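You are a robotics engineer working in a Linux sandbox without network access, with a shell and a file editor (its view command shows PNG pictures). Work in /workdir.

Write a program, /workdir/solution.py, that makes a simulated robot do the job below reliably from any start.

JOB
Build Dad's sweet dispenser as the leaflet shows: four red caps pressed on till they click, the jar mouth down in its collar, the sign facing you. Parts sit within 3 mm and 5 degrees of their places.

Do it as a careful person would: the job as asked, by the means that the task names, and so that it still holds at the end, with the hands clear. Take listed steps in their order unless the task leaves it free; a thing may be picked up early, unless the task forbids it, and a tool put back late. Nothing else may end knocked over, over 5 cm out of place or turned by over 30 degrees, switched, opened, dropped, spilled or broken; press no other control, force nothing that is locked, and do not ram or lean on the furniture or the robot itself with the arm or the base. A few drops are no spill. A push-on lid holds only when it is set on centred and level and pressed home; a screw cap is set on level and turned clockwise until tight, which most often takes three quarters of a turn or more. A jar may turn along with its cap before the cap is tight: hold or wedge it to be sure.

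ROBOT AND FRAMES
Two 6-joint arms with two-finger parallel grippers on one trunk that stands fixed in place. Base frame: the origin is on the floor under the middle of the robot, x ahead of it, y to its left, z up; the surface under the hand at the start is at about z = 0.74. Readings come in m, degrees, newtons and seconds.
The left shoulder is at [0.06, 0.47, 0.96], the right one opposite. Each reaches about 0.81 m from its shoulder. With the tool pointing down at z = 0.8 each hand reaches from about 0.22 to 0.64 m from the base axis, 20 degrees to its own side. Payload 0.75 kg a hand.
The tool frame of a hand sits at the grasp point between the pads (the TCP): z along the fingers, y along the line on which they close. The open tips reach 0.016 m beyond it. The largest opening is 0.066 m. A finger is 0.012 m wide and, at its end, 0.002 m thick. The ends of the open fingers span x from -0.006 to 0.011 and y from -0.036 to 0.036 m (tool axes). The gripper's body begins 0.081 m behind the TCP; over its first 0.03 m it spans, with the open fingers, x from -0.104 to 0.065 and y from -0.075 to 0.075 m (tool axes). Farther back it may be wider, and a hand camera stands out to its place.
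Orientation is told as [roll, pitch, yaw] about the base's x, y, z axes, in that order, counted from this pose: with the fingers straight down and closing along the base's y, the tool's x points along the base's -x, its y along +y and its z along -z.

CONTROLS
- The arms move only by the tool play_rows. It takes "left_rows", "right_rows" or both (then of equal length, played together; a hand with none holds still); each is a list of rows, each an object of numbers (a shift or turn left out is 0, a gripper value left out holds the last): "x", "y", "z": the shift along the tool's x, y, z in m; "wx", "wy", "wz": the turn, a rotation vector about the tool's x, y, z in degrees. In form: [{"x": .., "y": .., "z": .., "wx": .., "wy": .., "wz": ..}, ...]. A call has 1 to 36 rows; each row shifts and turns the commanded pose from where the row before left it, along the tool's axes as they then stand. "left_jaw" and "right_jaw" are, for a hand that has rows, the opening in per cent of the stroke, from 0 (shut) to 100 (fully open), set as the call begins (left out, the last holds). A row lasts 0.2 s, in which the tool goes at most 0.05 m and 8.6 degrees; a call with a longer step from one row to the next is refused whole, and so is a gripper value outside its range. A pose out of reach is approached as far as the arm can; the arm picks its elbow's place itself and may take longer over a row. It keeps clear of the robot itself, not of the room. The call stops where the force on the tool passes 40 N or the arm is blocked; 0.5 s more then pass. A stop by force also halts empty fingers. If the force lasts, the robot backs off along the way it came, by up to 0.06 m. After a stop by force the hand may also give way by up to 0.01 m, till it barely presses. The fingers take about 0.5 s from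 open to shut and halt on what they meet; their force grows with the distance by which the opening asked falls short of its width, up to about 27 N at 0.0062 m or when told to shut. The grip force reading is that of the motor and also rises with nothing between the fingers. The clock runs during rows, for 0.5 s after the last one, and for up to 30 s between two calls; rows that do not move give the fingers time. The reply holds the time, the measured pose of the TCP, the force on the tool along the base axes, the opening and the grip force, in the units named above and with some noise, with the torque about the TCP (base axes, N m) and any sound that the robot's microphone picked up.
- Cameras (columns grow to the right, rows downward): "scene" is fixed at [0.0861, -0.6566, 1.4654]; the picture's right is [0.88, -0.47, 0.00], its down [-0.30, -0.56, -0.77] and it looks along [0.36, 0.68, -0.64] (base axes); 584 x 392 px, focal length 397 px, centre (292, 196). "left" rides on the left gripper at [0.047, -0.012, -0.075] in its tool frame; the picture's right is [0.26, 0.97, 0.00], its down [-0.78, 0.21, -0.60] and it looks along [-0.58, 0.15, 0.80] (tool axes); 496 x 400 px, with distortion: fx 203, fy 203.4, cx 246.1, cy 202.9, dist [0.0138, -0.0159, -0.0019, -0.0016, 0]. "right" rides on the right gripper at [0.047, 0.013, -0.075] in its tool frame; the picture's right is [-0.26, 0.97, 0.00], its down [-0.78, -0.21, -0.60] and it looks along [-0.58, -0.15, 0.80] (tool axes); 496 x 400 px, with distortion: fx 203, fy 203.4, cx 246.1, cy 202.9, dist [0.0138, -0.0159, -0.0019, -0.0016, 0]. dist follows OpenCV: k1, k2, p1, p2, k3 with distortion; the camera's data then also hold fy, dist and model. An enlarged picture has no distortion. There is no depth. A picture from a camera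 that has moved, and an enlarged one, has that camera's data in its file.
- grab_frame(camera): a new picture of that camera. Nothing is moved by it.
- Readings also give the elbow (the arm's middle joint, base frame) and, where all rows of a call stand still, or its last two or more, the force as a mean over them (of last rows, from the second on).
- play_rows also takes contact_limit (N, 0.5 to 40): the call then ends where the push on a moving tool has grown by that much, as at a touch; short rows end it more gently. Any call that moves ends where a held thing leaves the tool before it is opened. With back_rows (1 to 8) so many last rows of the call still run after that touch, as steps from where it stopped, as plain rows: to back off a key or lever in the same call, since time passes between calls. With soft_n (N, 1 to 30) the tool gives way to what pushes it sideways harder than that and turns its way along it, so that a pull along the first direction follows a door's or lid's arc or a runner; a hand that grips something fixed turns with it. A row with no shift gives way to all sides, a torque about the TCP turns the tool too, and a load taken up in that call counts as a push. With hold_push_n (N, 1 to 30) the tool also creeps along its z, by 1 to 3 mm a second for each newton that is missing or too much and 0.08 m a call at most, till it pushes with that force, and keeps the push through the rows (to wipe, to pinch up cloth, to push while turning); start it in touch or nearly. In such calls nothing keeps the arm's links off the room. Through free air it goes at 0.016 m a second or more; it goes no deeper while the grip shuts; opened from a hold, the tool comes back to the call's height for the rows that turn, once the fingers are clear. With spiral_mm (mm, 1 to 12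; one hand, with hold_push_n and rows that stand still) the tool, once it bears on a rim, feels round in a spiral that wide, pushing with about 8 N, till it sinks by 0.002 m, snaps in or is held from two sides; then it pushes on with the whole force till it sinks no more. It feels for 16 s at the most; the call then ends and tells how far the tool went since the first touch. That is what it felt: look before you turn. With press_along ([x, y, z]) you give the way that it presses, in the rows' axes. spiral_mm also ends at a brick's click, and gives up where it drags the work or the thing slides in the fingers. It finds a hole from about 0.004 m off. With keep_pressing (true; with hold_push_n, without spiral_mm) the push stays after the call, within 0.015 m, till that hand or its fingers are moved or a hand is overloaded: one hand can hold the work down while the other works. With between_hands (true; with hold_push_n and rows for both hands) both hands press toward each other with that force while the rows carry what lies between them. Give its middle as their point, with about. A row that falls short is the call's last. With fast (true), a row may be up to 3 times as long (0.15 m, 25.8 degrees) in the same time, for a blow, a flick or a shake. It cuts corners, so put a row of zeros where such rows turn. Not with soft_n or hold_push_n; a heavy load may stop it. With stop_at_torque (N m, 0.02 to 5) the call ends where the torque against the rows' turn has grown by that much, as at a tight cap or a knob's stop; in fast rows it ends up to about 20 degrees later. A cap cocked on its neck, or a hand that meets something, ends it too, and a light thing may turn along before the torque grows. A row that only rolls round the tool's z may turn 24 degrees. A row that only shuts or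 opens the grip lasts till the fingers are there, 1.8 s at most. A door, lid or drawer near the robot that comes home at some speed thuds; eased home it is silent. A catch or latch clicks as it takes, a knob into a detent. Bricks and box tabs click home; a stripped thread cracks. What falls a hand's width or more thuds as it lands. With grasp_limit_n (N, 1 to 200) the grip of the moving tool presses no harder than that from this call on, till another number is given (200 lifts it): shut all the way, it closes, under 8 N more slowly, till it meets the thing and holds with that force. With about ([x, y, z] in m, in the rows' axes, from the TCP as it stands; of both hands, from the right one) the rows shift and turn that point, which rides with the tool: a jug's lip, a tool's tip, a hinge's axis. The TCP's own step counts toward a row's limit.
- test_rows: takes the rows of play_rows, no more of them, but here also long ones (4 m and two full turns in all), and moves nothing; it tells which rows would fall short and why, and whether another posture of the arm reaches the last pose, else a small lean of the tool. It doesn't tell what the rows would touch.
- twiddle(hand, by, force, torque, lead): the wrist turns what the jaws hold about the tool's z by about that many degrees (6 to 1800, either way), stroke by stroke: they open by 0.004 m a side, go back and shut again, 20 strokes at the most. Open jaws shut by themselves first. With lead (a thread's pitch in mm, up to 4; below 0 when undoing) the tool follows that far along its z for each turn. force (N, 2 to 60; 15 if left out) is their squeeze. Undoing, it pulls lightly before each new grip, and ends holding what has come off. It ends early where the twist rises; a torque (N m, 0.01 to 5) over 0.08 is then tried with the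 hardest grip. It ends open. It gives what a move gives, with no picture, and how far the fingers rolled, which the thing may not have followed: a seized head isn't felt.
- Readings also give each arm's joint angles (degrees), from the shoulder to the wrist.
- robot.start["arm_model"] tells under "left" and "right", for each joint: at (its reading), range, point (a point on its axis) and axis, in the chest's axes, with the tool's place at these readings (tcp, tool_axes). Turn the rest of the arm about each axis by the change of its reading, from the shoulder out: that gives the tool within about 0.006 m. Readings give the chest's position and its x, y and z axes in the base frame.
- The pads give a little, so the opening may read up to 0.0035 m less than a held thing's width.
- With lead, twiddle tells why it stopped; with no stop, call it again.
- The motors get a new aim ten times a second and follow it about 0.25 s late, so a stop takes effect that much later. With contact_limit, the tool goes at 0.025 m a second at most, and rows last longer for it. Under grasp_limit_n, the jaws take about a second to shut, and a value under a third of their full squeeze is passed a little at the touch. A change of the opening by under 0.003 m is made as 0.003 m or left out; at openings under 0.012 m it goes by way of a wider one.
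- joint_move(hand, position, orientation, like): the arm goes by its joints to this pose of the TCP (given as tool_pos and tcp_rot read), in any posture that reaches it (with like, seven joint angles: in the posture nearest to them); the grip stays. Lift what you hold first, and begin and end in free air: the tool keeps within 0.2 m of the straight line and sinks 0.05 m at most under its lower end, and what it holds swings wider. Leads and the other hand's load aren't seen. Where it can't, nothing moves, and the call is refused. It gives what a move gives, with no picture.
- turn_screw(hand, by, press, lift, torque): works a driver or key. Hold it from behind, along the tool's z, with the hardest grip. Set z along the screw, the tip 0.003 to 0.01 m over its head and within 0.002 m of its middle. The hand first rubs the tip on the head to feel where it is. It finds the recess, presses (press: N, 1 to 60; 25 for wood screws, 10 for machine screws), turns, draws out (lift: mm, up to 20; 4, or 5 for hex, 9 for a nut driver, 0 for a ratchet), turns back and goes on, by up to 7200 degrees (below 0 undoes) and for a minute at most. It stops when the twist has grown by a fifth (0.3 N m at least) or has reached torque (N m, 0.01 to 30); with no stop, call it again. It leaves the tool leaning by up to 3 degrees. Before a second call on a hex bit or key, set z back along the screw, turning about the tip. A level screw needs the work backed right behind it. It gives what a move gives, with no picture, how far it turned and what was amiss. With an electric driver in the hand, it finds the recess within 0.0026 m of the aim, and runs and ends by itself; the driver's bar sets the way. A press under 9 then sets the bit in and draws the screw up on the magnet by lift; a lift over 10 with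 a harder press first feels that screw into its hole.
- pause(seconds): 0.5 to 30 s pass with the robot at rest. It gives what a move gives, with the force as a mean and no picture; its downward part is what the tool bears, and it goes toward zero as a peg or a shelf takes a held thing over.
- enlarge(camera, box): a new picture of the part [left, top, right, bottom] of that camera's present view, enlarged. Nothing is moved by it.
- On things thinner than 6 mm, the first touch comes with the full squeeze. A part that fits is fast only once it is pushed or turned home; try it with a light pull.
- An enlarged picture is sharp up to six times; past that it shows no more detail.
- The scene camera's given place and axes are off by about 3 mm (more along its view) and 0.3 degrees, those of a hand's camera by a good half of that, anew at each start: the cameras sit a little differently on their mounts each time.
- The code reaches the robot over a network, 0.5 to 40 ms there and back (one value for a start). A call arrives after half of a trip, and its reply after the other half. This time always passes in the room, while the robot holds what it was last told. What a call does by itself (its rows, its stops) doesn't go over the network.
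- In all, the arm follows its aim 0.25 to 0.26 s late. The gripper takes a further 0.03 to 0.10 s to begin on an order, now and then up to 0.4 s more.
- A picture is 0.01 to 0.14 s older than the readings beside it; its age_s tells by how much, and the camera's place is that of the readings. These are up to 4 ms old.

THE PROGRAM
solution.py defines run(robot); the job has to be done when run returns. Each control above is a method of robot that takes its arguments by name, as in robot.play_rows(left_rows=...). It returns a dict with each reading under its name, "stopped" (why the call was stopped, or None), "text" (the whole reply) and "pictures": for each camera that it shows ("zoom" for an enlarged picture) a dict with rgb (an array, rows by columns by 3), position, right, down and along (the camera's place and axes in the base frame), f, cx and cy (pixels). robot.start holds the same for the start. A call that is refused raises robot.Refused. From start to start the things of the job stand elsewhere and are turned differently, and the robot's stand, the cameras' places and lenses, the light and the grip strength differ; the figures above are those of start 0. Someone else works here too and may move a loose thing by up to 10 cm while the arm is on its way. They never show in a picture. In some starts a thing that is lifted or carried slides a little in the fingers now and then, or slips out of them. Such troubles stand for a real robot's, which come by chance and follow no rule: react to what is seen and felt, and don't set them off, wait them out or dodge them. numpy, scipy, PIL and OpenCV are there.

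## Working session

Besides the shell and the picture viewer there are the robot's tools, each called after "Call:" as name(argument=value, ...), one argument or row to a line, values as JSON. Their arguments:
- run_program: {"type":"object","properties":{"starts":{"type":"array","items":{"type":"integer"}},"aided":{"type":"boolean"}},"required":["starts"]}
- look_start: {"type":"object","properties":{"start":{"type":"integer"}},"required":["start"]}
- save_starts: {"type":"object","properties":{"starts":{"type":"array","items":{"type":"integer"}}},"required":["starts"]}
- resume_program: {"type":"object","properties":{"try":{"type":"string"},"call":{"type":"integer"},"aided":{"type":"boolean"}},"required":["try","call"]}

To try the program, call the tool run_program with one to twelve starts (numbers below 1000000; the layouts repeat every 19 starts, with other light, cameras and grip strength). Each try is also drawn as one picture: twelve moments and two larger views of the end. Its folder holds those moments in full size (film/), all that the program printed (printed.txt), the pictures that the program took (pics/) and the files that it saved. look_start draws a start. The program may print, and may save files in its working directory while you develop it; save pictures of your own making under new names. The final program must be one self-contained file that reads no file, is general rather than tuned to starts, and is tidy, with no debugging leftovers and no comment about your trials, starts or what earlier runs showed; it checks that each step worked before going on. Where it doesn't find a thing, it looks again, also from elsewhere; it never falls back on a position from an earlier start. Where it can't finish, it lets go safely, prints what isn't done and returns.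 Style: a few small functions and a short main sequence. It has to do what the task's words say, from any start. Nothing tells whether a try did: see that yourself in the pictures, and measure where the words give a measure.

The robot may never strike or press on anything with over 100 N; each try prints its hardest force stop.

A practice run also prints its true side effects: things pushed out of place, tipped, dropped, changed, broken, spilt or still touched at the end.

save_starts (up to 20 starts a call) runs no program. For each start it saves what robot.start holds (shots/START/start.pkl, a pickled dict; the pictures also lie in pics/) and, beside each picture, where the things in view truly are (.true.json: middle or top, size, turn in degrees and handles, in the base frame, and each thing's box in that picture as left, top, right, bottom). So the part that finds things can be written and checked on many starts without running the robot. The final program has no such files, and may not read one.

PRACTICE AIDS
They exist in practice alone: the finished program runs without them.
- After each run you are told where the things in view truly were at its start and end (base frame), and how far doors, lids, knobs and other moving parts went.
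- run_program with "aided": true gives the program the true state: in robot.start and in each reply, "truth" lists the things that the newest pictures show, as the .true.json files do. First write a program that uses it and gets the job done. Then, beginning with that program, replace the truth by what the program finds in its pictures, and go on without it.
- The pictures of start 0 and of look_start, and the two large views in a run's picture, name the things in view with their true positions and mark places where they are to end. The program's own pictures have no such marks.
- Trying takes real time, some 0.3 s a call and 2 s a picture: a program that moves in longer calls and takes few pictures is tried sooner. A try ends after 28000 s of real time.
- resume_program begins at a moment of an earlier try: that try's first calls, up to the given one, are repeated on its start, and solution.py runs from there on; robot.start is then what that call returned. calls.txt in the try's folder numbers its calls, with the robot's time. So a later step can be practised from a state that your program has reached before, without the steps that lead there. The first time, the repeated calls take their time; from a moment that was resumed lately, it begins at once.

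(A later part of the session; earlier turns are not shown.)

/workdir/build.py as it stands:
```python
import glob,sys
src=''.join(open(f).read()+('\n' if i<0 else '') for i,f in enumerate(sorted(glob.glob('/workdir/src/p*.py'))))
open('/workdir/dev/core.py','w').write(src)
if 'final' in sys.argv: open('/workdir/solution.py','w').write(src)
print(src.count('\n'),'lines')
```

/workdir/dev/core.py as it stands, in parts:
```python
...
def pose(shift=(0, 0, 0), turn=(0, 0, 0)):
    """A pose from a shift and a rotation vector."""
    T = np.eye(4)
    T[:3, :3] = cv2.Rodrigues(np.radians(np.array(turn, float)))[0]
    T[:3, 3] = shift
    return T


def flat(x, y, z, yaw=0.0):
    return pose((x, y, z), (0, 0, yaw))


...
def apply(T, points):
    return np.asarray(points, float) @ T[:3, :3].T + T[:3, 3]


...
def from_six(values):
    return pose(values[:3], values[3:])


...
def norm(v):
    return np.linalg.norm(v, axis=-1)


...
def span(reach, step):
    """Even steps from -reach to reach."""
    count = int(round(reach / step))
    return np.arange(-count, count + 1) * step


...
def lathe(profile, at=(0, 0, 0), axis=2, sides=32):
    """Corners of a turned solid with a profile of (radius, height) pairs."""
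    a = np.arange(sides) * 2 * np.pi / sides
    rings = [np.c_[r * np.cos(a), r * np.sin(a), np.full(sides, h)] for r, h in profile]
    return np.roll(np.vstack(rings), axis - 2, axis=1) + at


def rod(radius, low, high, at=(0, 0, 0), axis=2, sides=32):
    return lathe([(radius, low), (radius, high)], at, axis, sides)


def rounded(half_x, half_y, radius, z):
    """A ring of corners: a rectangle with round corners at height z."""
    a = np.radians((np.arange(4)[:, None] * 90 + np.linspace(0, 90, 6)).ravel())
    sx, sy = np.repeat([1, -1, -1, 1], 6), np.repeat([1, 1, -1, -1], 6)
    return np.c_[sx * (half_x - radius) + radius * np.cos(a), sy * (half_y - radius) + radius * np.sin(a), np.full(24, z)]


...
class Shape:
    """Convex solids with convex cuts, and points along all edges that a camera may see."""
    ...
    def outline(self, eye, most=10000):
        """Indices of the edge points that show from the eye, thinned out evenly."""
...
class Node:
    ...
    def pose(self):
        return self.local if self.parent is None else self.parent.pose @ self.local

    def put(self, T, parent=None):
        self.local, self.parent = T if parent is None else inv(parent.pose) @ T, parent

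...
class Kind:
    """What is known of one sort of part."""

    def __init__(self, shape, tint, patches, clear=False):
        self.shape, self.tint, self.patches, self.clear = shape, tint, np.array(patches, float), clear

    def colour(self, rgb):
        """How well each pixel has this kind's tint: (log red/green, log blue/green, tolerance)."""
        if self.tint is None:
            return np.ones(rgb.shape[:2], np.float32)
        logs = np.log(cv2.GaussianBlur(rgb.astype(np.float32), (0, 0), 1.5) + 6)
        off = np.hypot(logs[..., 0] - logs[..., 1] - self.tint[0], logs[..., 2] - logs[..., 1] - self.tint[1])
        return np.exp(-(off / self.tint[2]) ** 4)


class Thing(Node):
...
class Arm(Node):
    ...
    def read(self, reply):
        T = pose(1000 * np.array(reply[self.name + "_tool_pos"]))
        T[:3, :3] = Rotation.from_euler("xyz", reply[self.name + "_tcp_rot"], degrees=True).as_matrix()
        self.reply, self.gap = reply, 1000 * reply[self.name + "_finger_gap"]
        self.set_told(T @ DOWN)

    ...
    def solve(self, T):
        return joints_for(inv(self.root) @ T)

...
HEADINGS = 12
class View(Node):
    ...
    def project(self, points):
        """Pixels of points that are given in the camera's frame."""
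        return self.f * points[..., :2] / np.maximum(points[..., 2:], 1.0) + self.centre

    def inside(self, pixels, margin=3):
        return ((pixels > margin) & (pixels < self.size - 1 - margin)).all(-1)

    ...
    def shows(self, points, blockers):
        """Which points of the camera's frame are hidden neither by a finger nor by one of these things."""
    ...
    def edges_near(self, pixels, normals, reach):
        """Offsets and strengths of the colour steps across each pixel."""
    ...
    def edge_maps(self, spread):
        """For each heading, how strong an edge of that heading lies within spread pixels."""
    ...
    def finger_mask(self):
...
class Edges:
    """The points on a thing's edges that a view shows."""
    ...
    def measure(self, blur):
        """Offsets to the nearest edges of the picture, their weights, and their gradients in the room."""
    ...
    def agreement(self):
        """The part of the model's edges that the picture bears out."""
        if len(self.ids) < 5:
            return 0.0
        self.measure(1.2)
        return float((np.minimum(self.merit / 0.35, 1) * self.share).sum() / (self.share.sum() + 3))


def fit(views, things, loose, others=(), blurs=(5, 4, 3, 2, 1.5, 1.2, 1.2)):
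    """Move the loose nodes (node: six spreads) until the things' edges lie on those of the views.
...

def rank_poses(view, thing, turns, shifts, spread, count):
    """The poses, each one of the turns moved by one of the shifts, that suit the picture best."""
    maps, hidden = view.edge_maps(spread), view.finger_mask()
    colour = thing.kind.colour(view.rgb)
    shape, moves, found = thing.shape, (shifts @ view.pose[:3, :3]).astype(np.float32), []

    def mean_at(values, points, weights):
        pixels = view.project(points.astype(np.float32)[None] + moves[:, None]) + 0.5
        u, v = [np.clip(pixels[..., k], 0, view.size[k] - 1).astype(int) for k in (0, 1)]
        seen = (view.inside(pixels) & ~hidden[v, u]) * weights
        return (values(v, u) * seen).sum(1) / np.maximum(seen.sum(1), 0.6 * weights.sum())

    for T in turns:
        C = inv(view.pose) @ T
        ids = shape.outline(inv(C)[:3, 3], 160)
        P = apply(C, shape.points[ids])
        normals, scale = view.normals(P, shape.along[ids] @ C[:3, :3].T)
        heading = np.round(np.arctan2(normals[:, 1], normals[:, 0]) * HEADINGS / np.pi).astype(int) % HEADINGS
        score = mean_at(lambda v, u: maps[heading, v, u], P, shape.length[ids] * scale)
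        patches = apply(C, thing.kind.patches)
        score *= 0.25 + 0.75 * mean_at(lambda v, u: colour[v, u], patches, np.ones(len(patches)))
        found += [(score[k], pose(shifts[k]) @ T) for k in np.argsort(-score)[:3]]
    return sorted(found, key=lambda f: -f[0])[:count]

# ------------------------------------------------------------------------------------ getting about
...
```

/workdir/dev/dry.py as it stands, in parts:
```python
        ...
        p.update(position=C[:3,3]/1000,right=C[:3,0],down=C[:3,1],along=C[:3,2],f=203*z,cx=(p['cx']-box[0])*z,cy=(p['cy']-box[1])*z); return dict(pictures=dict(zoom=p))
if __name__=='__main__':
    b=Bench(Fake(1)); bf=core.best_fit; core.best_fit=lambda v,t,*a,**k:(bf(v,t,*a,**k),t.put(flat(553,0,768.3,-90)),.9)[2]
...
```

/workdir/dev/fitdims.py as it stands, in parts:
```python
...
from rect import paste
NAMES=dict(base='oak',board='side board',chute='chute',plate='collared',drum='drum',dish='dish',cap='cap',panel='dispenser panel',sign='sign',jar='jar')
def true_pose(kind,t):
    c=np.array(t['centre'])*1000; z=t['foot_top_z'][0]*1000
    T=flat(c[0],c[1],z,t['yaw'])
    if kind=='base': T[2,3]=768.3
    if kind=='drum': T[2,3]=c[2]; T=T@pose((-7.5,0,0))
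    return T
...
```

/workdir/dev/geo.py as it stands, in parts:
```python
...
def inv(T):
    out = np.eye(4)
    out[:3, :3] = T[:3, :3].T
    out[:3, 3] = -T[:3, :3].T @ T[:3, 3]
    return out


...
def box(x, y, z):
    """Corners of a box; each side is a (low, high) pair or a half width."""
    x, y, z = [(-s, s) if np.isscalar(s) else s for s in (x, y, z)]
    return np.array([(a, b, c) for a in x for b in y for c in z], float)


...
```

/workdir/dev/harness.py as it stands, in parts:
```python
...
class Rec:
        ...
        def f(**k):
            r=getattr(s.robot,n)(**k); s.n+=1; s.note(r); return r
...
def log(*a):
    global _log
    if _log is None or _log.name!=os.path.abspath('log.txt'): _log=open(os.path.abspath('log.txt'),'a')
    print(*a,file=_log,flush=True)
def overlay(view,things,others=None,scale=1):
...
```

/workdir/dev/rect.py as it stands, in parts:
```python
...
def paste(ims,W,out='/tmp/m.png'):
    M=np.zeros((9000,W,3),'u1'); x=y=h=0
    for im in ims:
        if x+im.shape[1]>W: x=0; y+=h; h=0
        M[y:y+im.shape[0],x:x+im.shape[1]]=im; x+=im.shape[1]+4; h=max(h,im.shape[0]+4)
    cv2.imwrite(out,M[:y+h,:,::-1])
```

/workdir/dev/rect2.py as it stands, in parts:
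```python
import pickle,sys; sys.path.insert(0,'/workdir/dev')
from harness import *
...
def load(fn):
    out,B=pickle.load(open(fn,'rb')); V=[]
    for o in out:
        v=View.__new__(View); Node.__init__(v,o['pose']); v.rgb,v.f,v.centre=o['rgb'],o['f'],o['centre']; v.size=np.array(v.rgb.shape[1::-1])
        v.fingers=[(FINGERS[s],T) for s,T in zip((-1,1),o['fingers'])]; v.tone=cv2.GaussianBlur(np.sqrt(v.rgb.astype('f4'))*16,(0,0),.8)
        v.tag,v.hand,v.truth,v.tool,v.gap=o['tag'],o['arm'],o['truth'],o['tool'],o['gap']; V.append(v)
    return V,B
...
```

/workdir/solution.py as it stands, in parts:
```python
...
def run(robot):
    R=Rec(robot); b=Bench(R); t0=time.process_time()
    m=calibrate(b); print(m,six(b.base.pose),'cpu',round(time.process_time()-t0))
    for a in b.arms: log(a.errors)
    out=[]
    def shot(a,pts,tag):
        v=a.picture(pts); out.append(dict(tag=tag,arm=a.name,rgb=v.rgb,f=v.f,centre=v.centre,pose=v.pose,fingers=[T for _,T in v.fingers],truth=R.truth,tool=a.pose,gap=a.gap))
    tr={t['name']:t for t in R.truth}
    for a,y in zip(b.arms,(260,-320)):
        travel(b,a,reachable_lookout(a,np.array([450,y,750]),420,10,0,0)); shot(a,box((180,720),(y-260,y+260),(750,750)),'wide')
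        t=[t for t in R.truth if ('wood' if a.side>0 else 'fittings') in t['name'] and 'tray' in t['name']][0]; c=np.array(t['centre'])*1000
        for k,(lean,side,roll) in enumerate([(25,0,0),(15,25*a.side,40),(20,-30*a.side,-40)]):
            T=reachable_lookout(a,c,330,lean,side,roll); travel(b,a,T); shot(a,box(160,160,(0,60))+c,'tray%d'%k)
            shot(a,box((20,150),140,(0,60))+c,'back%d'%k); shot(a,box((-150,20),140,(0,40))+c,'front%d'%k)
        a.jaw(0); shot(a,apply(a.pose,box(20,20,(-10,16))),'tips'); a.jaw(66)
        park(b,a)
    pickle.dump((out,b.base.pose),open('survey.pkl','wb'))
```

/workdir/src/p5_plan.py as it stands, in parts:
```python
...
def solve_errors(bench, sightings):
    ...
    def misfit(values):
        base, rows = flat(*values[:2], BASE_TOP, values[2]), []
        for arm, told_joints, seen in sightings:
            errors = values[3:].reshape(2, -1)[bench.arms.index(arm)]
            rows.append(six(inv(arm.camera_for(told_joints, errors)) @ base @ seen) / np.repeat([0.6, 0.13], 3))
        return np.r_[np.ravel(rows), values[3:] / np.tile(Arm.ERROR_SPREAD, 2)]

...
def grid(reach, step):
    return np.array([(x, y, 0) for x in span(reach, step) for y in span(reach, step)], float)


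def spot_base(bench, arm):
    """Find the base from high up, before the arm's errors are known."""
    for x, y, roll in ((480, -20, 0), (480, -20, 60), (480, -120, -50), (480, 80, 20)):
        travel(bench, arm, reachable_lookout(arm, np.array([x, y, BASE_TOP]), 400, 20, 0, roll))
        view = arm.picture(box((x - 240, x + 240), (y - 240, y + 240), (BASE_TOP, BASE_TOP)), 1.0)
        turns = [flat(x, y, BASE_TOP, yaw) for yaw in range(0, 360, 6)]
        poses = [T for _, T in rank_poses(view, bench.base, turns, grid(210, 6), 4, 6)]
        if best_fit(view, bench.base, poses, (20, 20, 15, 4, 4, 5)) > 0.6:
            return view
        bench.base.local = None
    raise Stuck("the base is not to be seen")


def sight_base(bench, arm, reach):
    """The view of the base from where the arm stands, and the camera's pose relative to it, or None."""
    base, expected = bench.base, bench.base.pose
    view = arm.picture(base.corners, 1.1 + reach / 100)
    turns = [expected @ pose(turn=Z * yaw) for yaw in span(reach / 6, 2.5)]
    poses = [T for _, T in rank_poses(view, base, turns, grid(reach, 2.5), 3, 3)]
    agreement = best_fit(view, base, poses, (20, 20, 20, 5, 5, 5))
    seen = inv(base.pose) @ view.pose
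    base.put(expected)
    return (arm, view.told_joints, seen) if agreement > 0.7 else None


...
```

View /tmp/m.png

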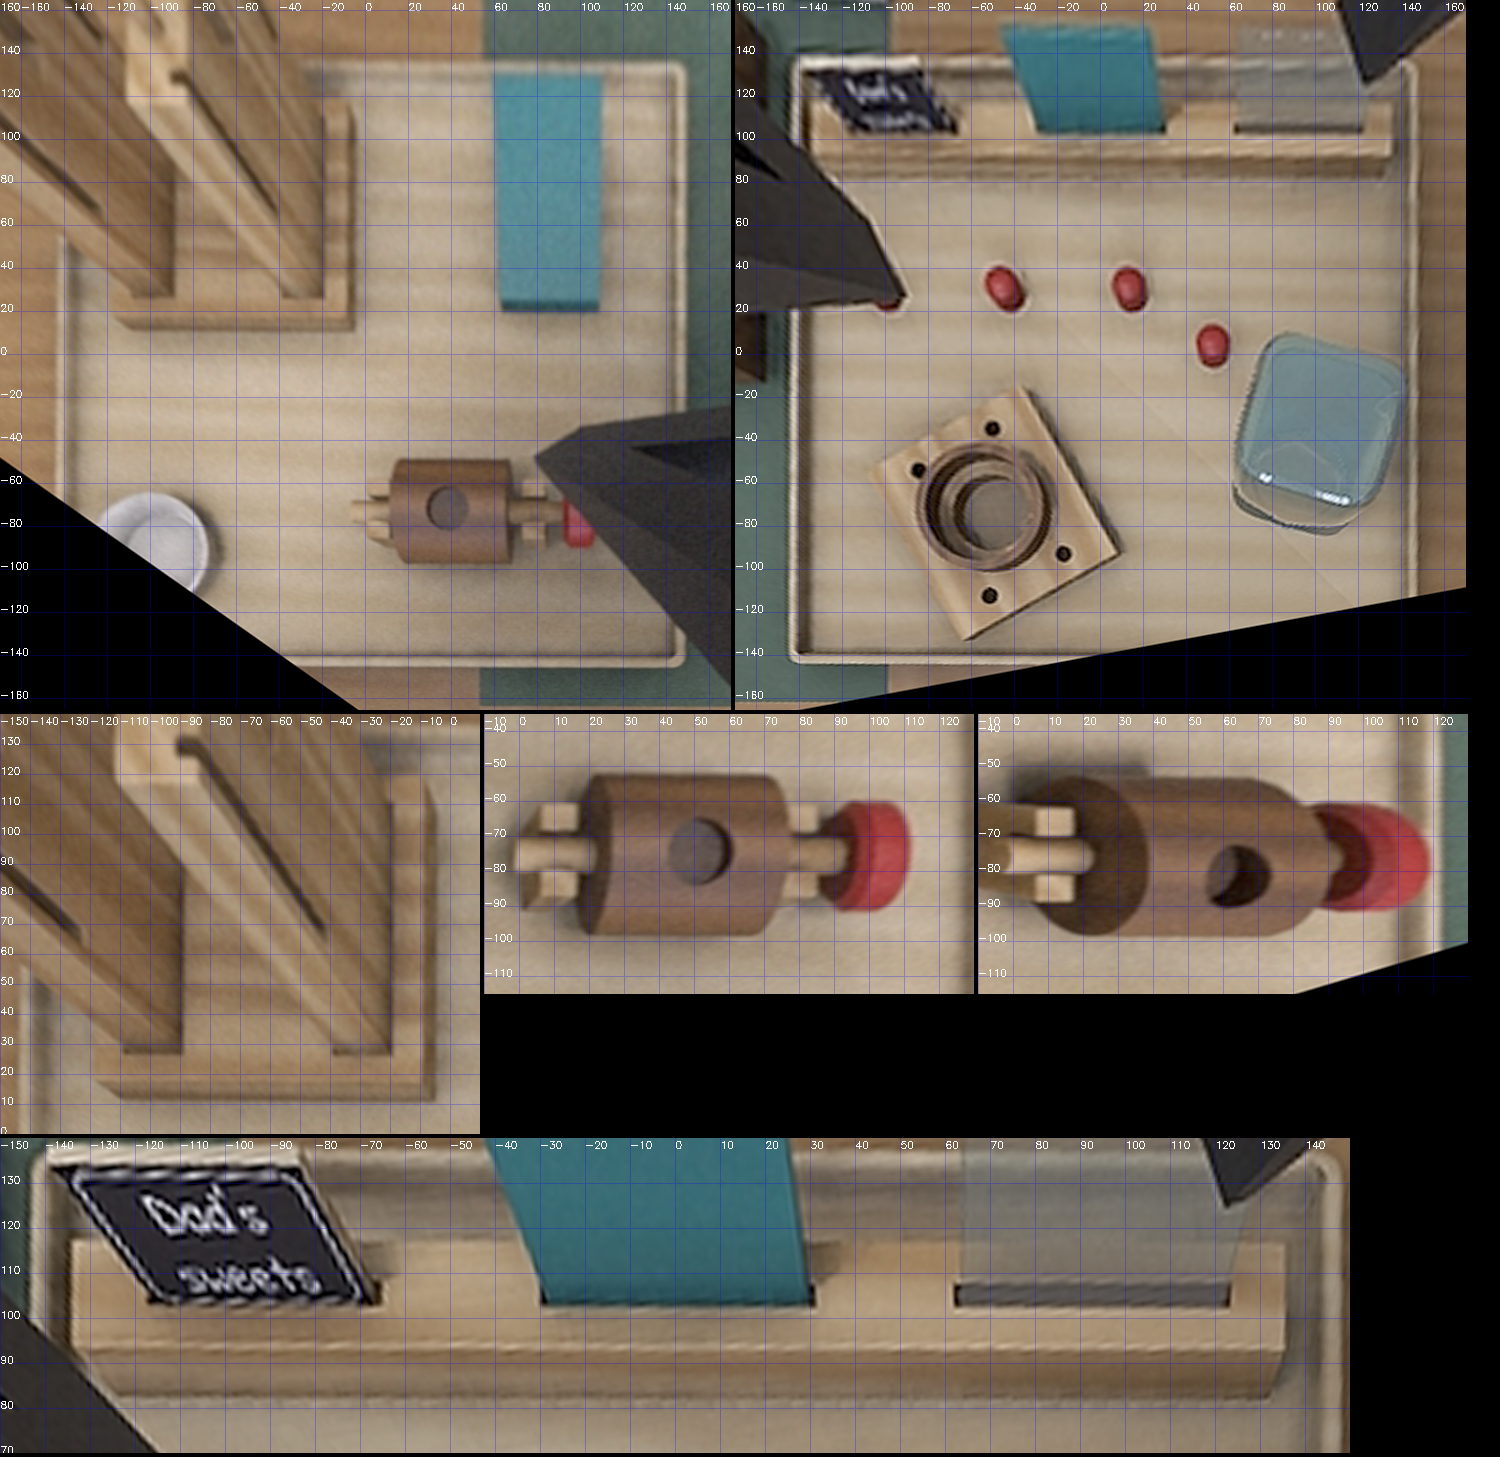

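```bash
cd /workdir; cat > dev/fitpar.py <<'E'
from rect2 import *
def fitpar(make,par,obs,fixed=(),sp=2.0,iters=8,spread=(3,3,2,.4,.4,.6),others=None):
    """obs: list of (view,pose,[other things]); each has a free pose"""
    par=dict(par); keys=[k for k in par if k not in fixed]; p0=dict(par); poses=[o[1] for o in obs]; moved=np.zeros((len(obs),6))
    for it in range(iters):
        sh=make(**par); kind=Kind(sh,None,[(0,0,0)]); d=[]
        for k in keys:
            s2=make(**{**par,k:par[k]+.02})
            from scipy.spatial import cKDTree
            dist,i=cKDTree(np.c_[s2.points,np.abs(s2.along)]).query(np.c_[sh.points,np.abs(sh.along)]); v=s2.points[i]-sh.points; v-=sh.along*(v*sh.along).sum(1)[:,None]; v[norm(v)>.1]=0; d.append(v/.02)
        n=len(keys); N=n+6*len(obs); H=np.diag(np.r_[[1/sp**2]*n,np.tile(1/np.square(spread),len(obs))]); g=-H@np.r_[[par[k]-p0[k] for k in keys],moved.ravel()]; blur=max(1.2,4-it*.6); E=[]
        for j,o in enumerate(obs):
            t=Thing('t',kind); t.put(poses[j]); e=Edges(o[0],t,o[2] if len(o)>2 else []); E.append(t)
            if len(e.ids)<5: continue
            r,w,G=e.measure(blur); G=G@poses[j][:3,:3]; J=np.zeros((len(r),N))
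            for a in range(n): J[:,a]=(G*d[a][e.ids]).sum(1)
            J[:,n+6*j:n+6*j+6]=np.c_[G,np.radians(np.cross(sh.points[e.ids],G))]; H+=J.T@(J*w[:,None]); g+=J.T@(w*r)
        s=np.linalg.solve(H,g)
        for a,k in enumerate(keys): par[k]+=s[a]
        for j in range(len(obs)): poses[j]=poses[j]@from_six(s[n+6*j:n+6*j+6]); moved[j]+=s[n+6*j:n+6*j+6]
    sd=np.sqrt(np.diag(np.linalg.inv(H))[:n]); print(' '.join('%s=%.2f(%.2f)'%(k,par[k],a) for k,a in zip(keys,sd)))
    return par,E,moved
E
cat > /tmp/t.py <<'E'
import sys; sys.path.insert(0,'/workdir/dev')
from fitpar import *
def tray(hx,hy,h,w,extra,cuts): return Shape([box(hx,hy,(0,h))],[box(hx-w,hy-w,(6,h))],step=4)
def walls(hx,hy,h,w): return [box(hx,hy,(0,6))]+[box(hx,(s*(hy-w),s*hy),(0,h)) for s in BOTH]+[box((s*(hx-w),s*hx),hy,(0,h)) for s in BOTH]
def left(hx,hy,h,w,x0,x1,y0,y1,rh,c0,c1,cw,cy,ci,co,ch):
    return Shape(walls(hx,hy,h,w)+[box((x0,x1),(y0,y1),(6,rh))]+[box((c-cw,c+cw),(cy-co,cy+co),(6,ch)) for c in(c0,c1)],[box((x-9.5,x+9.5),(27.5,112.5),(10,rh)) for x in(-100,-30)]+[box((c-cw,c+cw),(cy-ci,cy+ci),(28,ch)) for c in(c0,c1)],step=4)
def right(hx,hy,h,w,x1,y0,y1,rh,sw):
    return Shape(walls(hx,hy,h,w)+[box(x1,(y0,y1),(6,rh))],[box((x-l,x+l),(105-sw,105+sw),(10,rh)) for x,l in((-92,26),(0,30.5),(92,30.5))],step=4)
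import models0 as M
bk=Kind(Shape([box(9,42,(0,112))]),None,[(0,0,0)])
for hand,f,par in(('left',left,dict(hx=150,hy=145,h=16,w=5,x0=-120,x1=-10,y0=17,y1=123,rh=20,c0=11,c1=81,cw=4.5,cy=-76,ci=5.5,co=14,ch=38)),('right',right,dict(hx=150,hy=145,h=16,w=5,x1=135,y0=93,y1=117,rh=22,sw=2.6))):
    obs=[]
    for s,(dx,dy,ex,ey) in((1,(0,0,4.7,-1.4)),(9,(-50,-100,2.5,0))):
        V,B=load(f'/workdir/runs/015_start{s}/survey.pkl'); T=flat(475+dx+ex,(310 if hand=='left' else -270)+dy+ey,740,-90); oth=[]
        if hand=='left':
            for x in(-100,-30): t=Thing('b',bk); t.put(T@pose((x,70,10))); oth.append(t)
        obs+=[(v,T,oth) for v in V if v.hand==hand and v.tag[:4] in('tray','back','fron')]
    p,E,mv=fitpar(f,par,obs); print(mv.mean(0),mv.std(0))
    ims=ims+[overlay(obs[k][0],[E[k]],obs[k][2]) for k in(2,4,7)] if hand=='right' else [overlay(obs[k][0],[E[k]],obs[k][2]) for k in(2,4,7)]
paste(ims,1500)
E
python3 /tmp/t.py
```

```text
hx=150.68(0.16) hy=145.86(0.18) h=9.46(0.21) w=4.10(0.04) x0=-121.16(0.15) x1=-9.93(0.13) y0=16.34(0.12) y1=123.70(0.27) rh=14.32(0.20) c0=10.64(0.15) c1=79.56(0.19) cw=4.80(0.07) cy=-75.68(0.14) ci=5.74(0.09) co=13.06(0.08) ch=34.73(0.28)
[-0.1  1.3  2.8 -0.1  0.  -0. ] [1.1 0.5 0.7 0.2 0.4 0.2]
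hx=149.63(0.16) hy=144.59(0.18) h=13.24(0.19) w=4.22(0.04) x1=134.77(0.17) y0=92.65(0.08) y1=116.99(0.11) rh=20.94(0.12) sw=2.64(0.06)
[ 0.2  0.8  0.8  0.  -0.1  0. ] [0.5 0.8 0.5 0.3 0.1 0.3]
```

View /tmp/m.png

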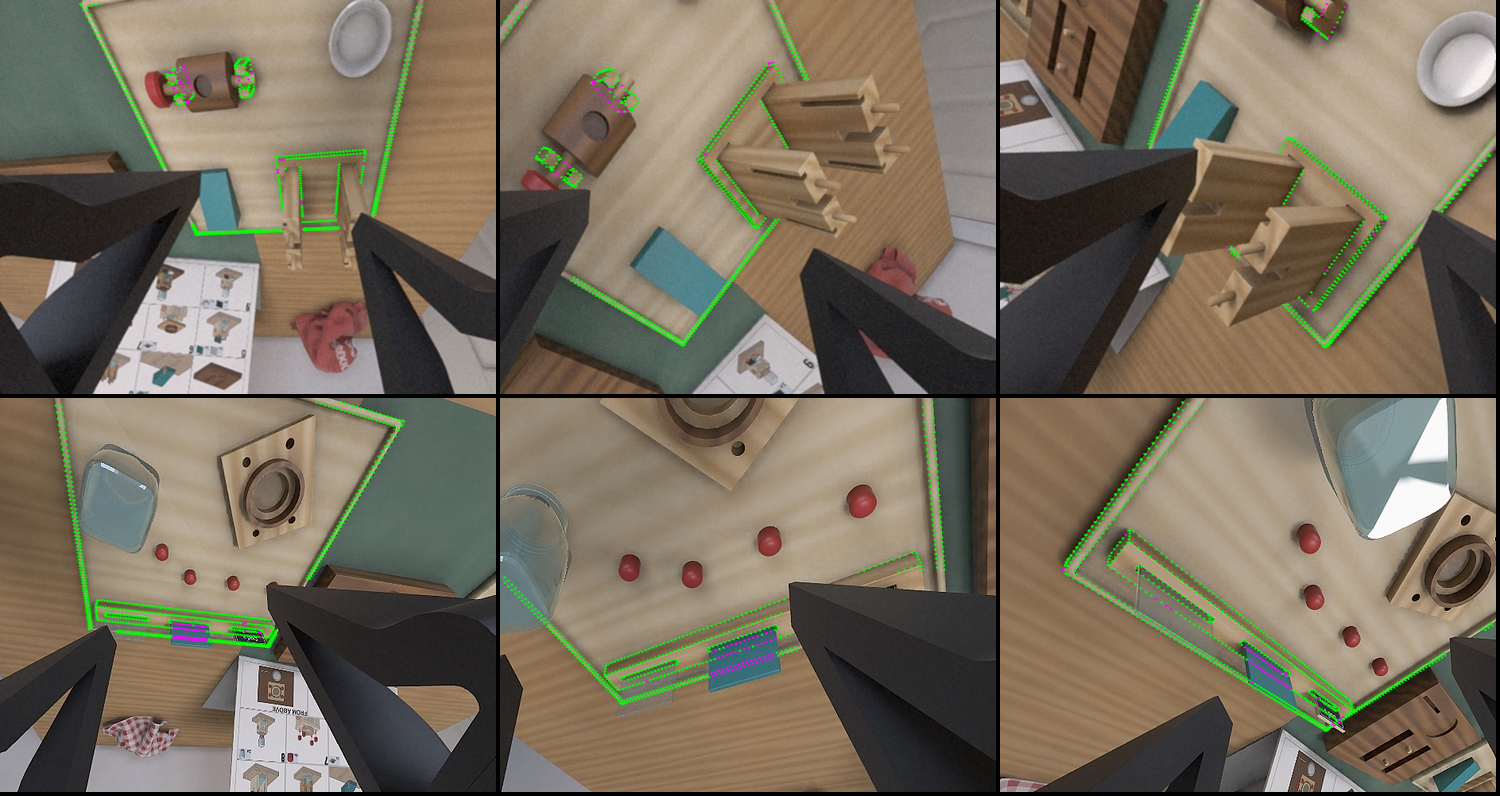

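```bash
cd /workdir
cd src; cat > p2_kit.py <<'E'

# ------------------------------------------------------------------------------------ the kit
# Each part's frame is that of the finished dispenser: x to the right, y to the back, z up.

TABLE, TRAY_FLOOR, BASE_THICK = 740.0, 6.0, 28.3
BOTH = (-1, 1)
OAK, PINE, GLASS = (0.43, -0.35, 0.25), (0.24, -0.35, 0.25), (-0.12, 0.0, 0.22)
TEAL, RED, GREY = (-0.65, 0.08, 0.45), (1.1, 0.08, 0.55), (0.0, 0.04, 0.2)


class Kind:
    """What is known of one sort of part.

    tint, patches: its colour, and points of its body that show it.
    grips: (point, closing axis, width) for the pads.
    twins: turns about z that leave it the same.
    depth: how far it goes into its seat.
    """

    def __init__(self, shape, tint, patches, grips=(), twins=(0,), depth=0.0, clear=False):
        self.shape, self.tint, self.patches = shape, tint, np.array(patches, float)
        self.grips, self.twins, self.depth, self.clear = grips, twins, depth, clear

    def colour(self, rgb):
        """How well each pixel has this kind's tint: (log red/green, log blue/green, tolerance)."""
        if self.tint is None:
            return np.ones(rgb.shape[:2], np.float32)
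        logs = np.log(cv2.GaussianBlur(rgb.astype(np.float32), (0, 0), 1.5) + 6)
        off = np.hypot(logs[..., 0] - logs[..., 1] - self.tint[0], logs[..., 2] - logs[..., 1] - self.tint[1])
        return np.exp(-(off / self.tint[2]) ** 4)


class Thing(Node):
    """A part or a tray. A part has a seat, given from the base, and parts that it rests on there."""

    def __init__(self, name, kind, seat=None, supports=()):
        super().__init__()
        self.name, self.kind, self.shape, self.seat, self.supports = name, kind, kind.shape, seat, supports

    @property
    def corners(self):
        return apply(self.pose, self.shape.corners)

    @property
    def middle(self):
        return apply(self.pose, self.shape.middle)


def peg(radius, tip, low, high, x, y):
    return lathe([(radius, low), (radius, high - 2.3), (tip, high)], (x, y, 0), sides=16)


def grips_round(height, width):
    return [((0, 0, height), pose(turn=Z * yaw)[:3, 0], width) for yaw in range(0, 180, 15)]


def sheet(half_width, height, tint, twins, depth, clear=False):
    return Kind(Shape([box(half_width, 2, (0, height))]), tint, box(half_width - 8, 0.1, (22, height - 8)),
                [((0, 0, height - 13), Y, 4)], twins, depth, clear)


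def tray(fittings, slots):
    rim = [box(150, (s * 141, s * 145), (0, 14)) for s in BOTH] + [box((s * 146, s * 150), 145, (0, 14)) for s in BOTH]
    patches = [(x, y, TRAY_FLOOR) for x in span(130, 65) for y in span(125, 62)]
    return Kind(Shape([box(150, 145, (0, TRAY_FLOOR))] + rim + fittings, slots, step=4.1), PINE, patches)


ANY_TURN = tuple(range(0, 360, 15))
BASE = Kind(Shape([box(100, 85, (-28, 0))] + [peg(3.7, 2.9, 0, 9.5, 0, y) for y in (5, 45)],
                  [box((s * 34 - 9.5, s * 34 + 9.5), (-17.5, 67.5), (-14, 0)) for s in BOTH]
                  + [rod(23.8, -4.5, 0, (0, -51.2, 0)), box((40.5, 91.5), (-64.5, -59.5), (-9, 0))]),
            OAK, box(75, 65, (0, 0)), [((0, y, -4), X, 49) for y in (15, 0, 30)] + [((0, 5, 8), a, 7.4) for _, a, _ in grips_round(0, 0)])
CHUTE = Kind(Shape([np.array([(x, y, z) for x in (-24, 24) for y, z in ((-42, 0), (42, 0), (42, 37.8), (-42, 12))])]),
             TEAL, box(15, 32, (8, 10)), [((0, 8, 12), X, 48)], depth=9.5)
BOARD = Kind(Shape([box(8.9, 41.9, (0, 112))] + [peg(3, 1.9, 112, 132.5, 0, 20 * s) for s in BOTH],
                   [box((3.7, 8.9), (s * 31.65, s * 36.75), (52, 112)) for s in BOTH] + [box(8.9, 5.7, (81, 112))]),
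             PINE, box(3, 25, (30, 95)), [((0, 0, 72), X, 17.8)], depth=14)
DRUM = Kind(Shape([rod(23, -23.8, 23.8, axis=0), rod(4.9, -46, 48, axis=0, sides=16),
                   lathe([(14, 48), (16, 50), (16, 59), (14, 61)], axis=0)]),
            RED, box((52, 57), 5, 5), [((x, 0, 0), Y, 46) for x in (4, -4, 12)], depth=49)
PANE = sheet(29.5, 59.5, None, (0, 180), 60, clear=True)
PANEL = sheet(29.5, 59.5, TEAL, (0, 180), 60)
SIGN = sheet(25, 46, GREY, (0,), 9)
PLATE = Kind(Shape([box(46, 42, (0, 11.9)), rod(28.5, 11.9, 26)],
                   [rod(24.4, 11.9, 26), rod(18, 0, 11.9)] + [rod(3.85, 0, 11.9, (34 * a, 20 * b, 0), sides=16) for a in BOTH for b in BOTH]),
             PINE, box(38, 34, (11, 11)), grips_round(20, 57), (0, 180), 20.5)
CAP = Kind(Shape([lathe([(8, 0), (8, 11.7), (7.1, 14), (5.5, 15.5)], sides=24)]),
           RED, box(3, 3, (5, 11)), grips_round(8.5, 16), ANY_TURN, 8.6)
JAR = Kind(Shape([np.vstack([rounded(25.1, 25.1, 9.1, 95), rounded(27, 27, 11, 92.4), rounded(27, 27, 11, 28.7), rod(22.6, 16.2, 16.2)]),
                  rod(22.6, 0, 16.2)]),
           GLASS, box(14, 14, (40, 80)), [((0, 0, 74), a, 54) for a in (X, Y)], (0, 90, 180, 270), 14, clear=True)
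DISH = Kind(Shape([lathe([(21, 0), (27, 17.5)])], [lathe([(20.2, 3), (25.1, 17.5)])]),
            GREY, box(12, 12, (5, 12)), grips_round(13, 54), ANY_TURN, 4.5)
WOODWORK_TRAY = tray([box((-121, -10), (16.5, 123.5), (6, 17.5))] + [box((x - 4.8, x + 4.8), (-89, -63), (6, 38)) for x in (11, 80)],
                     [box((x - 9.5, x + 9.5), (27.5, 112.5), (10, 17.5)) for x in (-100, -30)]
                     + [box((x - 4.8, x + 4.8), (-81.7, -70.3), (28, 38)) for x in (11, 80)])
FITTINGS_TRAY = tray([box(135, (93, 117), (6, 22))],
                     [box((x - half, x + half), (102.4, 107.6), (10, 22)) for x, half in ((-92, 26), (0, 30.5), (92, 30.5))])
RACK_SLOTS = {BOARD: [(-30, 70, 10), (-100, 70, 10)], DRUM: [(45.5, -76, 33)],
              PANE: [(92, 105, 10), (0, 105, 10)], PANEL: [(0, 105, 10), (92, 105, 10)], SIGN: [(-92, 105, 10)]}


def leaflet_parts():
    """The parts in the order of the leaflet's steps."""
    boards = [Thing(name + " side board", BOARD, flat(x, 25, -14, yaw)) for name, x, yaw in (("right", 34, 180), ("left", -34, 0))]
    plate = Thing("top plate", PLATE, flat(0, 25, 98), boards)
    caps = [Thing("cap %d" % (k + 1), CAP, flat(x, y, 109.9), [boards[x < 0]])
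            for k, (x, y) in enumerate(((-34, 45), (-34, 5), (34, 45), (34, 5)))]
    return [Thing("chute", CHUTE, flat(0, 25, 0)), *boards, Thing("drum", DRUM, flat(0, 25, 71.9), boards),
            Thing("acrylic pane", PANE, flat(0, -9.2, 38), boards), Thing("back panel", PANEL, flat(0, 59.2, 38), boards),
            plate, *caps, Thing("jar", JAR, flat(0, 25, 109.9), [plate]),
            Thing("dish", DISH, flat(0, -51.2, -4.5)), Thing("sign", SIGN, flat(66, -62, -9))]
E
sed -i 's/BASE_TOP/TABLE + BASE_THICK/g' p5_plan.py
python3 - <<'E'
s=open('p4_see.py').read()
a=s.index("def rank_poses")
s=s[:a]+'''def rank_poses(view, thing, turns, shifts, spread, count):
    """The poses, each one of the turns moved by one of the shifts, that suit the picture best."""
    maps, hidden, colour = view.edge_maps(spread), view.finger_mask(), thing.kind.colour(view.rgb)
    shape, moves, found = thing.shape, (shifts @ view.pose[:3, :3]).astype(np.float32), []

    def mean_at(values, points, weights, moves):
        pixels = view.project(points.astype(np.float32)[None] + moves[:, None]) + 0.5
        u, v = [np.clip(pixels[..., k], 0, view.size[k] - 1).astype(int) for k in (0, 1)]
        seen = (view.inside(pixels) & ~hidden[v, u]) * weights
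        return (values(v, u) * seen).sum(1) / np.maximum(seen.sum(1), 0.6 * weights.sum())

    for T in turns:
        C = inv(view.pose) @ T
        tinted = mean_at(lambda v, u: colour[v, u], apply(C, thing.kind.patches), np.ones(len(thing.kind.patches)), moves)
        kept = np.flatnonzero(tinted > 0.25)
        if len(kept):
            ids = shape.outline(inv(C)[:3, 3] - shifts[kept].mean(0) @ T[:3, :3], 160)
            P = apply(C, shape.points[ids])
            normals, scale = view.normals(P + moves[kept].mean(0), shape.along[ids] @ C[:3, :3].T)
            heading = np.round(np.arctan2(normals[:, 1], normals[:, 0]) * HEADINGS / np.pi).astype(int) % HEADINGS
            score = mean_at(lambda v, u: maps[heading, v, u], P, shape.length[ids] * scale, moves[kept]) * (0.4 + 0.6 * tinted[kept])
            found += [(score[k], pose(shifts[kept[k]]) @ T) for k in np.argsort(-score)[:2]]
    return [T for _, T in sorted(found, key=lambda f: -f[0])[:count]]
'''
open('p4_see.py','w').write(s)
s=open('p5_plan.py').read()
s=s.replace("[T for _, T in rank_poses(view, bench.base, turns, grid(210, 6), 4, 6)]","rank_poses(view, bench.base, turns, grid(210, 6), 4, 6)").replace("[T for _, T in rank_poses(view, base, turns, grid(reach, 2.5), 3, 3)]","rank_poses(view, base, turns, grid(reach, 2.5), 3, 3)")
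open('p5_plan.py','w').write(s)
E
cd ..; python3 build.py; cat > /tmp/t.py <<'E'
import sys; sys.path.insert(0,'/workdir/dev')
from rect2 import *
np.set_printoptions(precision=2)
K={'oak':BASE,'chute':CHUTE,'side board':BOARD,'drum':DRUM,'acrylic':PANE,'dispenser panel':PANEL,'sign':SIGN,'collared':PLATE,'cap':CAP,'jar':JAR,'dish':DISH,'woodwork':WOODWORK_TRAY,'fittings':FITTINGS_TRAY}
def true_things(truth,off=(0,0,0)):
    out=[]
    for t in truth:
        k=[k for n,k in K.items() if n in t['name']]
        if not k: continue
        c=np.array(t['centre'])*1000; T=flat(c[0],c[1],t['foot_top_z'][0]*1000,t['yaw'])
        if k[0] is BASE: T[2,3]=768.3
        if k[0] is DRUM: T[2,3]=c[2]; T=T@pose((-7.5,0,0))
        th=Thing(t['name'],k[0]); th.put(pose(off)@T); out.append(th)
    return out
if __name__=='__main__':
  for s,off in((1,(4.7,-1.4,0)),(9,(2.5,0,0))):
    V,B=load(f'/workdir/runs/015_start{s}/survey.pkl'); D={}
    for v in V:
        if v.tag[:4] not in('tray','back','fron'): continue
        ts=true_things(v.truth,off); logs=np.log(cv2.GaussianBlur(v.rgb.astype('f4'),(0,0),1.5)+6)
        for t in ts:
            P=apply(inv(v.pose)@t.pose,t.kind.patches); ok=v.shows(P,[o for o in ts if o is not t and not o.kind.clear and 'tray' not in o.name])
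            if ok.sum()<4: continue
            px=v.project(P[ok]).round().astype(int); l=logs[px[:,1],px[:,0]]; T0=t.pose
            a=fit([v],[t],{t:(3,3,2,.4,.4,1)},ts)[t]
            D.setdefault(t.name,[]).append(np.r_[np.median(l[:,0]-l[:,1]),np.median(l[:,2]-l[:,1]),np.median(l[:,1]),a,t.pose[:3,3]-T0[:3,3]])
    for n,d in D.items(): d=np.array(d); print(s,n[:16].ljust(16),len(d),d.mean(0),d.std(0),'%.2f'%d[:,3].min())
E
cp /tmp/t.py dev/truthy.py; python3 dev/truthy.py
```

```text
847 lines
1 sweet chute      11 [-0.58  0.06  4.69  0.87  0.39 -0.28 -0.84] [0.09 0.03 0.19 0.04 0.75 0.57 0.4 ] 0.80
1 grooved side boa 19 [ 0.25 -0.35  4.48  0.9   0.97 -0.04 -0.31] [0.04 0.06 0.2  0.03 0.71 0.76 0.58] 0.84
1 dosing drum      4 [ 0.95 -0.18  3.71  0.92  0.73  0.22 -1.19] [0.11 0.11 0.04 0.02 0.52 0.04 0.05] 0.90
1 sweet dish       7 [0.04 0.   4.99 0.78 0.84 0.5  0.77] [0.   0.   0.21 0.05 0.39 1.04 0.6 ] 0.70
1 woodwork tray    9 [ 0.12 -0.17  4.96  0.96  0.76 -0.02  0.15] [0.   0.01 0.09 0.01 0.58 0.21 0.96] 0.93
1 oak dispenser ba 6 [ 0.32 -0.3   4.37  0.94  0.97  0.23  0.32] [0.02 0.03 0.03 0.02 1.6  1.36 1.04] 0.89
1 dowel cap        34 [ 0.89 -0.04  3.94  0.73  0.67 -0.22 -0.14] [0.07 0.03 0.1  0.04 0.45 0.55 0.21] 0.64
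1 dispenser panel  9 [-0.67  0.08  4.53  0.88  1.19 -0.46 -0.31] [0.06 0.01 0.04 0.04 0.35 0.45 0.59] 0.81
1 acrylic pane     9 [ 0.09 -0.14  4.64  0.84  0.72 -0.78  0.12] [0.01 0.01 0.03 0.04 0.6  0.36 0.39] 0.77
1 collared top pla 8 [ 0.18 -0.26  4.91  0.95  0.86  0.55 -0.32] [0.01 0.01 0.11 0.02 0.26 0.6  0.36] 0.91
1 upturned glass j 9 [-0.19  0.02  4.76  0.91  0.73  0.18 -2.27] [0.01 0.01 0.08 0.02 0.44 0.44 1.12] 0.89
1 chalkboard sign  6 [ 0.07  0.06  3.81  0.81  0.82 -0.71 -0.37] [0.01 0.03 0.17 0.04 0.35 0.44 0.28] 0.74
1 fittings tray    9 [ 0.11 -0.18  4.93  0.98  0.68  0.05 -0.37] [0.   0.01 0.07 0.01 0.46 0.37 0.31] 0.97
9 sweet chute      11 [-0.61  0.07  4.74  0.87  0.91  0.55 -0.79] [0.06 0.04 0.26 0.06 1.09 1.01 0.56] 0.74
9 grooved side boa 18 [ 0.23 -0.33  4.53  0.91  1.37  1.09  0.01] [0.04 0.05 0.25 0.02 0.72 0.95 0.59] 0.87
9 dosing drum      5 [ 0.92 -0.15  3.68  0.91  1.17 -0.79 -1.49] [0.14 0.09 0.04 0.03 0.09 0.62 0.49] 0.86
9 sweet dish       8 [0.01 0.01 5.15 0.8  0.88 0.51 0.96] [0.   0.01 0.27 0.06 0.57 0.62 0.36] 0.71
9 woodwork tray    9 [ 0.1  -0.15  5.05  0.95  1.26  0.49 -0.15] [0.   0.   0.05 0.03 0.39 1.25 1.13] 0.88
9 oak dispenser ba 6 [ 0.28 -0.27  4.41  0.94  0.41 -0.12 -0.34] [0.02 0.02 0.14 0.02 0.89 0.6  0.71] 0.91
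9 dispenser panel  9 [-0.73  0.1   4.57  0.88  1.42  0.32 -0.21] [0.05 0.01 0.06 0.03 0.37 0.14 0.5 ] 0.82
9 acrylic pane     9 [ 0.05 -0.11  4.69  0.81  0.87  0.12 -0.18] [0.01 0.01 0.05 0.05 1.21 0.63 0.86] 0.73
9 collared top pla 8 [ 0.14 -0.24  5.03  0.95  1.2  -0.12 -1.59] [0.   0.01 0.05 0.03 0.21 0.15 0.36] 0.88
9 upturned glass j 4 [-0.21  0.05  4.74  0.88  1.16 -1.29 -2.34] [0.   0.01 0.04 0.03 0.35 0.67 0.23] 0.84
9 chalkboard sign  6 [ 0.02  0.09  3.87  0.79  0.15 -0.03 -0.38] [0.01 0.02 0.14 0.05 0.45 0.47 0.16] 0.73
9 dowel cap        36 [ 0.85 -0.01  3.98  0.73  1.13 -0.24 -0.11] [0.06 0.02 0.14 0.05 0.55 0.23 0.15] 0.57
9 fittings tray    9 [ 0.08 -0.16  4.99  0.97  1.8  -0.14 -1.26] [0.   0.   0.08 0.01 0.44 0.36 0.2 ] 0.94
```

```bash
cd /workdir; python3 - <<'E'
s=open('src/p2_kit.py').read()
s=s.replace("OAK, PINE, GLASS = (0.43, -0.35, 0.25), (0.24, -0.35, 0.25), (-0.12, 0.0, 0.22)","OAK, PINE, BIRCH, GLASS = (0.33, -0.3, 0.28), (0.22, -0.31, 0.26), (0.1, -0.17, 0.2), (-0.2, 0.03, 0.2)")
s=s.replace("(-0.65, 0.08, 0.45), (1.1, 0.08, 0.55), (0.0, 0.04, 0.2)","(-0.65, 0.08, 0.4), (0.95, -0.06, 0.45), (0.03, 0.03, 0.19)")
s=s.replace("step=4.1), PINE, patches","step=4.1), BIRCH, patches")
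open('src/p2_kit.py','w').write(s)
E
python3 build.py; cat > /tmp/t.py <<'E'
import sys; sys.path.insert(0,'/workdir/dev')
from truthy import *
rng=np.random.default_rng(0); D={}
def meas(e):
    e.measure(1.2); off,st=e.view.edges_near(e.pixels,e.view.normals(apply(inv(e.view.pose)@e.thing.pose,e.thing.shape.points[e.ids]),e.thing.shape.along[e.ids]@(inv(e.view.pose)@e.thing.pose)[:3,:3].T)[0],4)
    s=(st*np.exp(-off**2/2)).max(1); f=lambda x:(x*e.share).sum()/(e.share.sum()+3)
    return [e.agreement(),f(s>3),f(s/(s+4))]
for s,off in((1,(5.7,-1.4,0)),(9,(3.5,0,0))):
    V,B=load(f'/workdir/runs/015_start{s}/survey.pkl')
    for v in V:
        if v.tag[:4] not in('tray','back','fron') or v.tag[-1]=='1': continue
        ts=true_things(v.truth,off)
        for t in ts:
            P=apply(inv(v.pose)@t.pose,t.kind.patches); ok=v.shows(P,[o for o in ts if o is not t and not o.kind.clear and 'tray' not in o.name])
            if ok.sum()<6: continue
            T0=t.pose; fit([v],[t],{t:(3,3,2,.4,.4,1)},ts); g=meas(Edges(v,t,ts)); a=rng.uniform(0,6.3)
            t.put(pose((30*np.cos(a),30*np.sin(a),0))@T0@pose(turn=Z*10)); fit([v],[t],{t:(3,3,2,.4,.4,1)},ts); e=Edges(v,t,ts)
            if len(e.ids)>10: D.setdefault(t.name,[]).append(g+meas(e))
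            t.put(T0)
for n,d in D.items(): d=np.array(d); print(n[:16].ljust(16),len(d),'true min',d[:,:3].min(0),'mean',d[:,:3].mean(0),'false mean',d[:,3:].mean(0),'max',d[:,3:].max(0))
E
python3 /tmp/t.py
```

```text
847 lines
sweet chute      8 true min [0.81 0.79 0.66] mean [0.88 0.87 0.75] false mean [0.4  0.31 0.26] max [0.59 0.52 0.4 ]
grooved side boa 25 true min [0.84 0.74 0.54] mean [0.91 0.85 0.67] false mean [0.5  0.32 0.28] max [0.82 0.79 0.5 ]
dosing drum      9 true min [0.87 0.82 0.72] mean [0.91 0.9  0.76] false mean [0.35 0.19 0.19] max [0.44 0.26 0.24]
sweet dish       10 true min [0.71 0.63 0.52] mean [0.81 0.75 0.6 ] false mean [0.27 0.09 0.12] max [0.4  0.18 0.18]
woodwork tray    12 true min [0.88 0.81 0.67] mean [0.95 0.91 0.73] false mean [0.41 0.24 0.23] max [0.5  0.33 0.28]
oak dispenser ba 4 true min [0.93 0.9  0.74] mean [0.94 0.93 0.77] false mean [0.59 0.43 0.37] max [0.64 0.46 0.4 ]
dowel cap        44 true min [0.64 0.64 0.52] mean [0.73 0.71 0.63] false mean [0.26 0.07 0.11] max [0.54 0.39 0.33]
dispenser panel  12 true min [0.81 0.81 0.65] mean [0.87 0.87 0.7 ] false mean [0.46 0.26 0.24] max [0.52 0.44 0.36]
acrylic pane     11 true min [0.77 0.67 0.42] mean [0.83 0.76 0.52] false mean [0.45 0.27 0.24] max [0.64 0.52 0.41]
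collared top pla 9 true min [0.89 0.85 0.74] mean [0.93 0.9  0.77] false mean [0.52 0.37 0.32] max [0.62 0.47 0.39]
upturned glass j 7 true min [0.89 0.84 0.62] mean [0.91 0.87 0.67] false mean [0.29 0.13 0.15] max [0.34 0.24 0.22]
chalkboard sign  12 true min [0.72 0.68 0.6 ] mean [0.8  0.79 0.68] false mean [0.56 0.43 0.36] max [0.69 0.65 0.52]
fittings tray    12 true min [0.94 0.92 0.76] mean [0.97 0.96 0.8 ] false mean [0.53 0.36 0.32] max [0.66 0.53 0.43]
```

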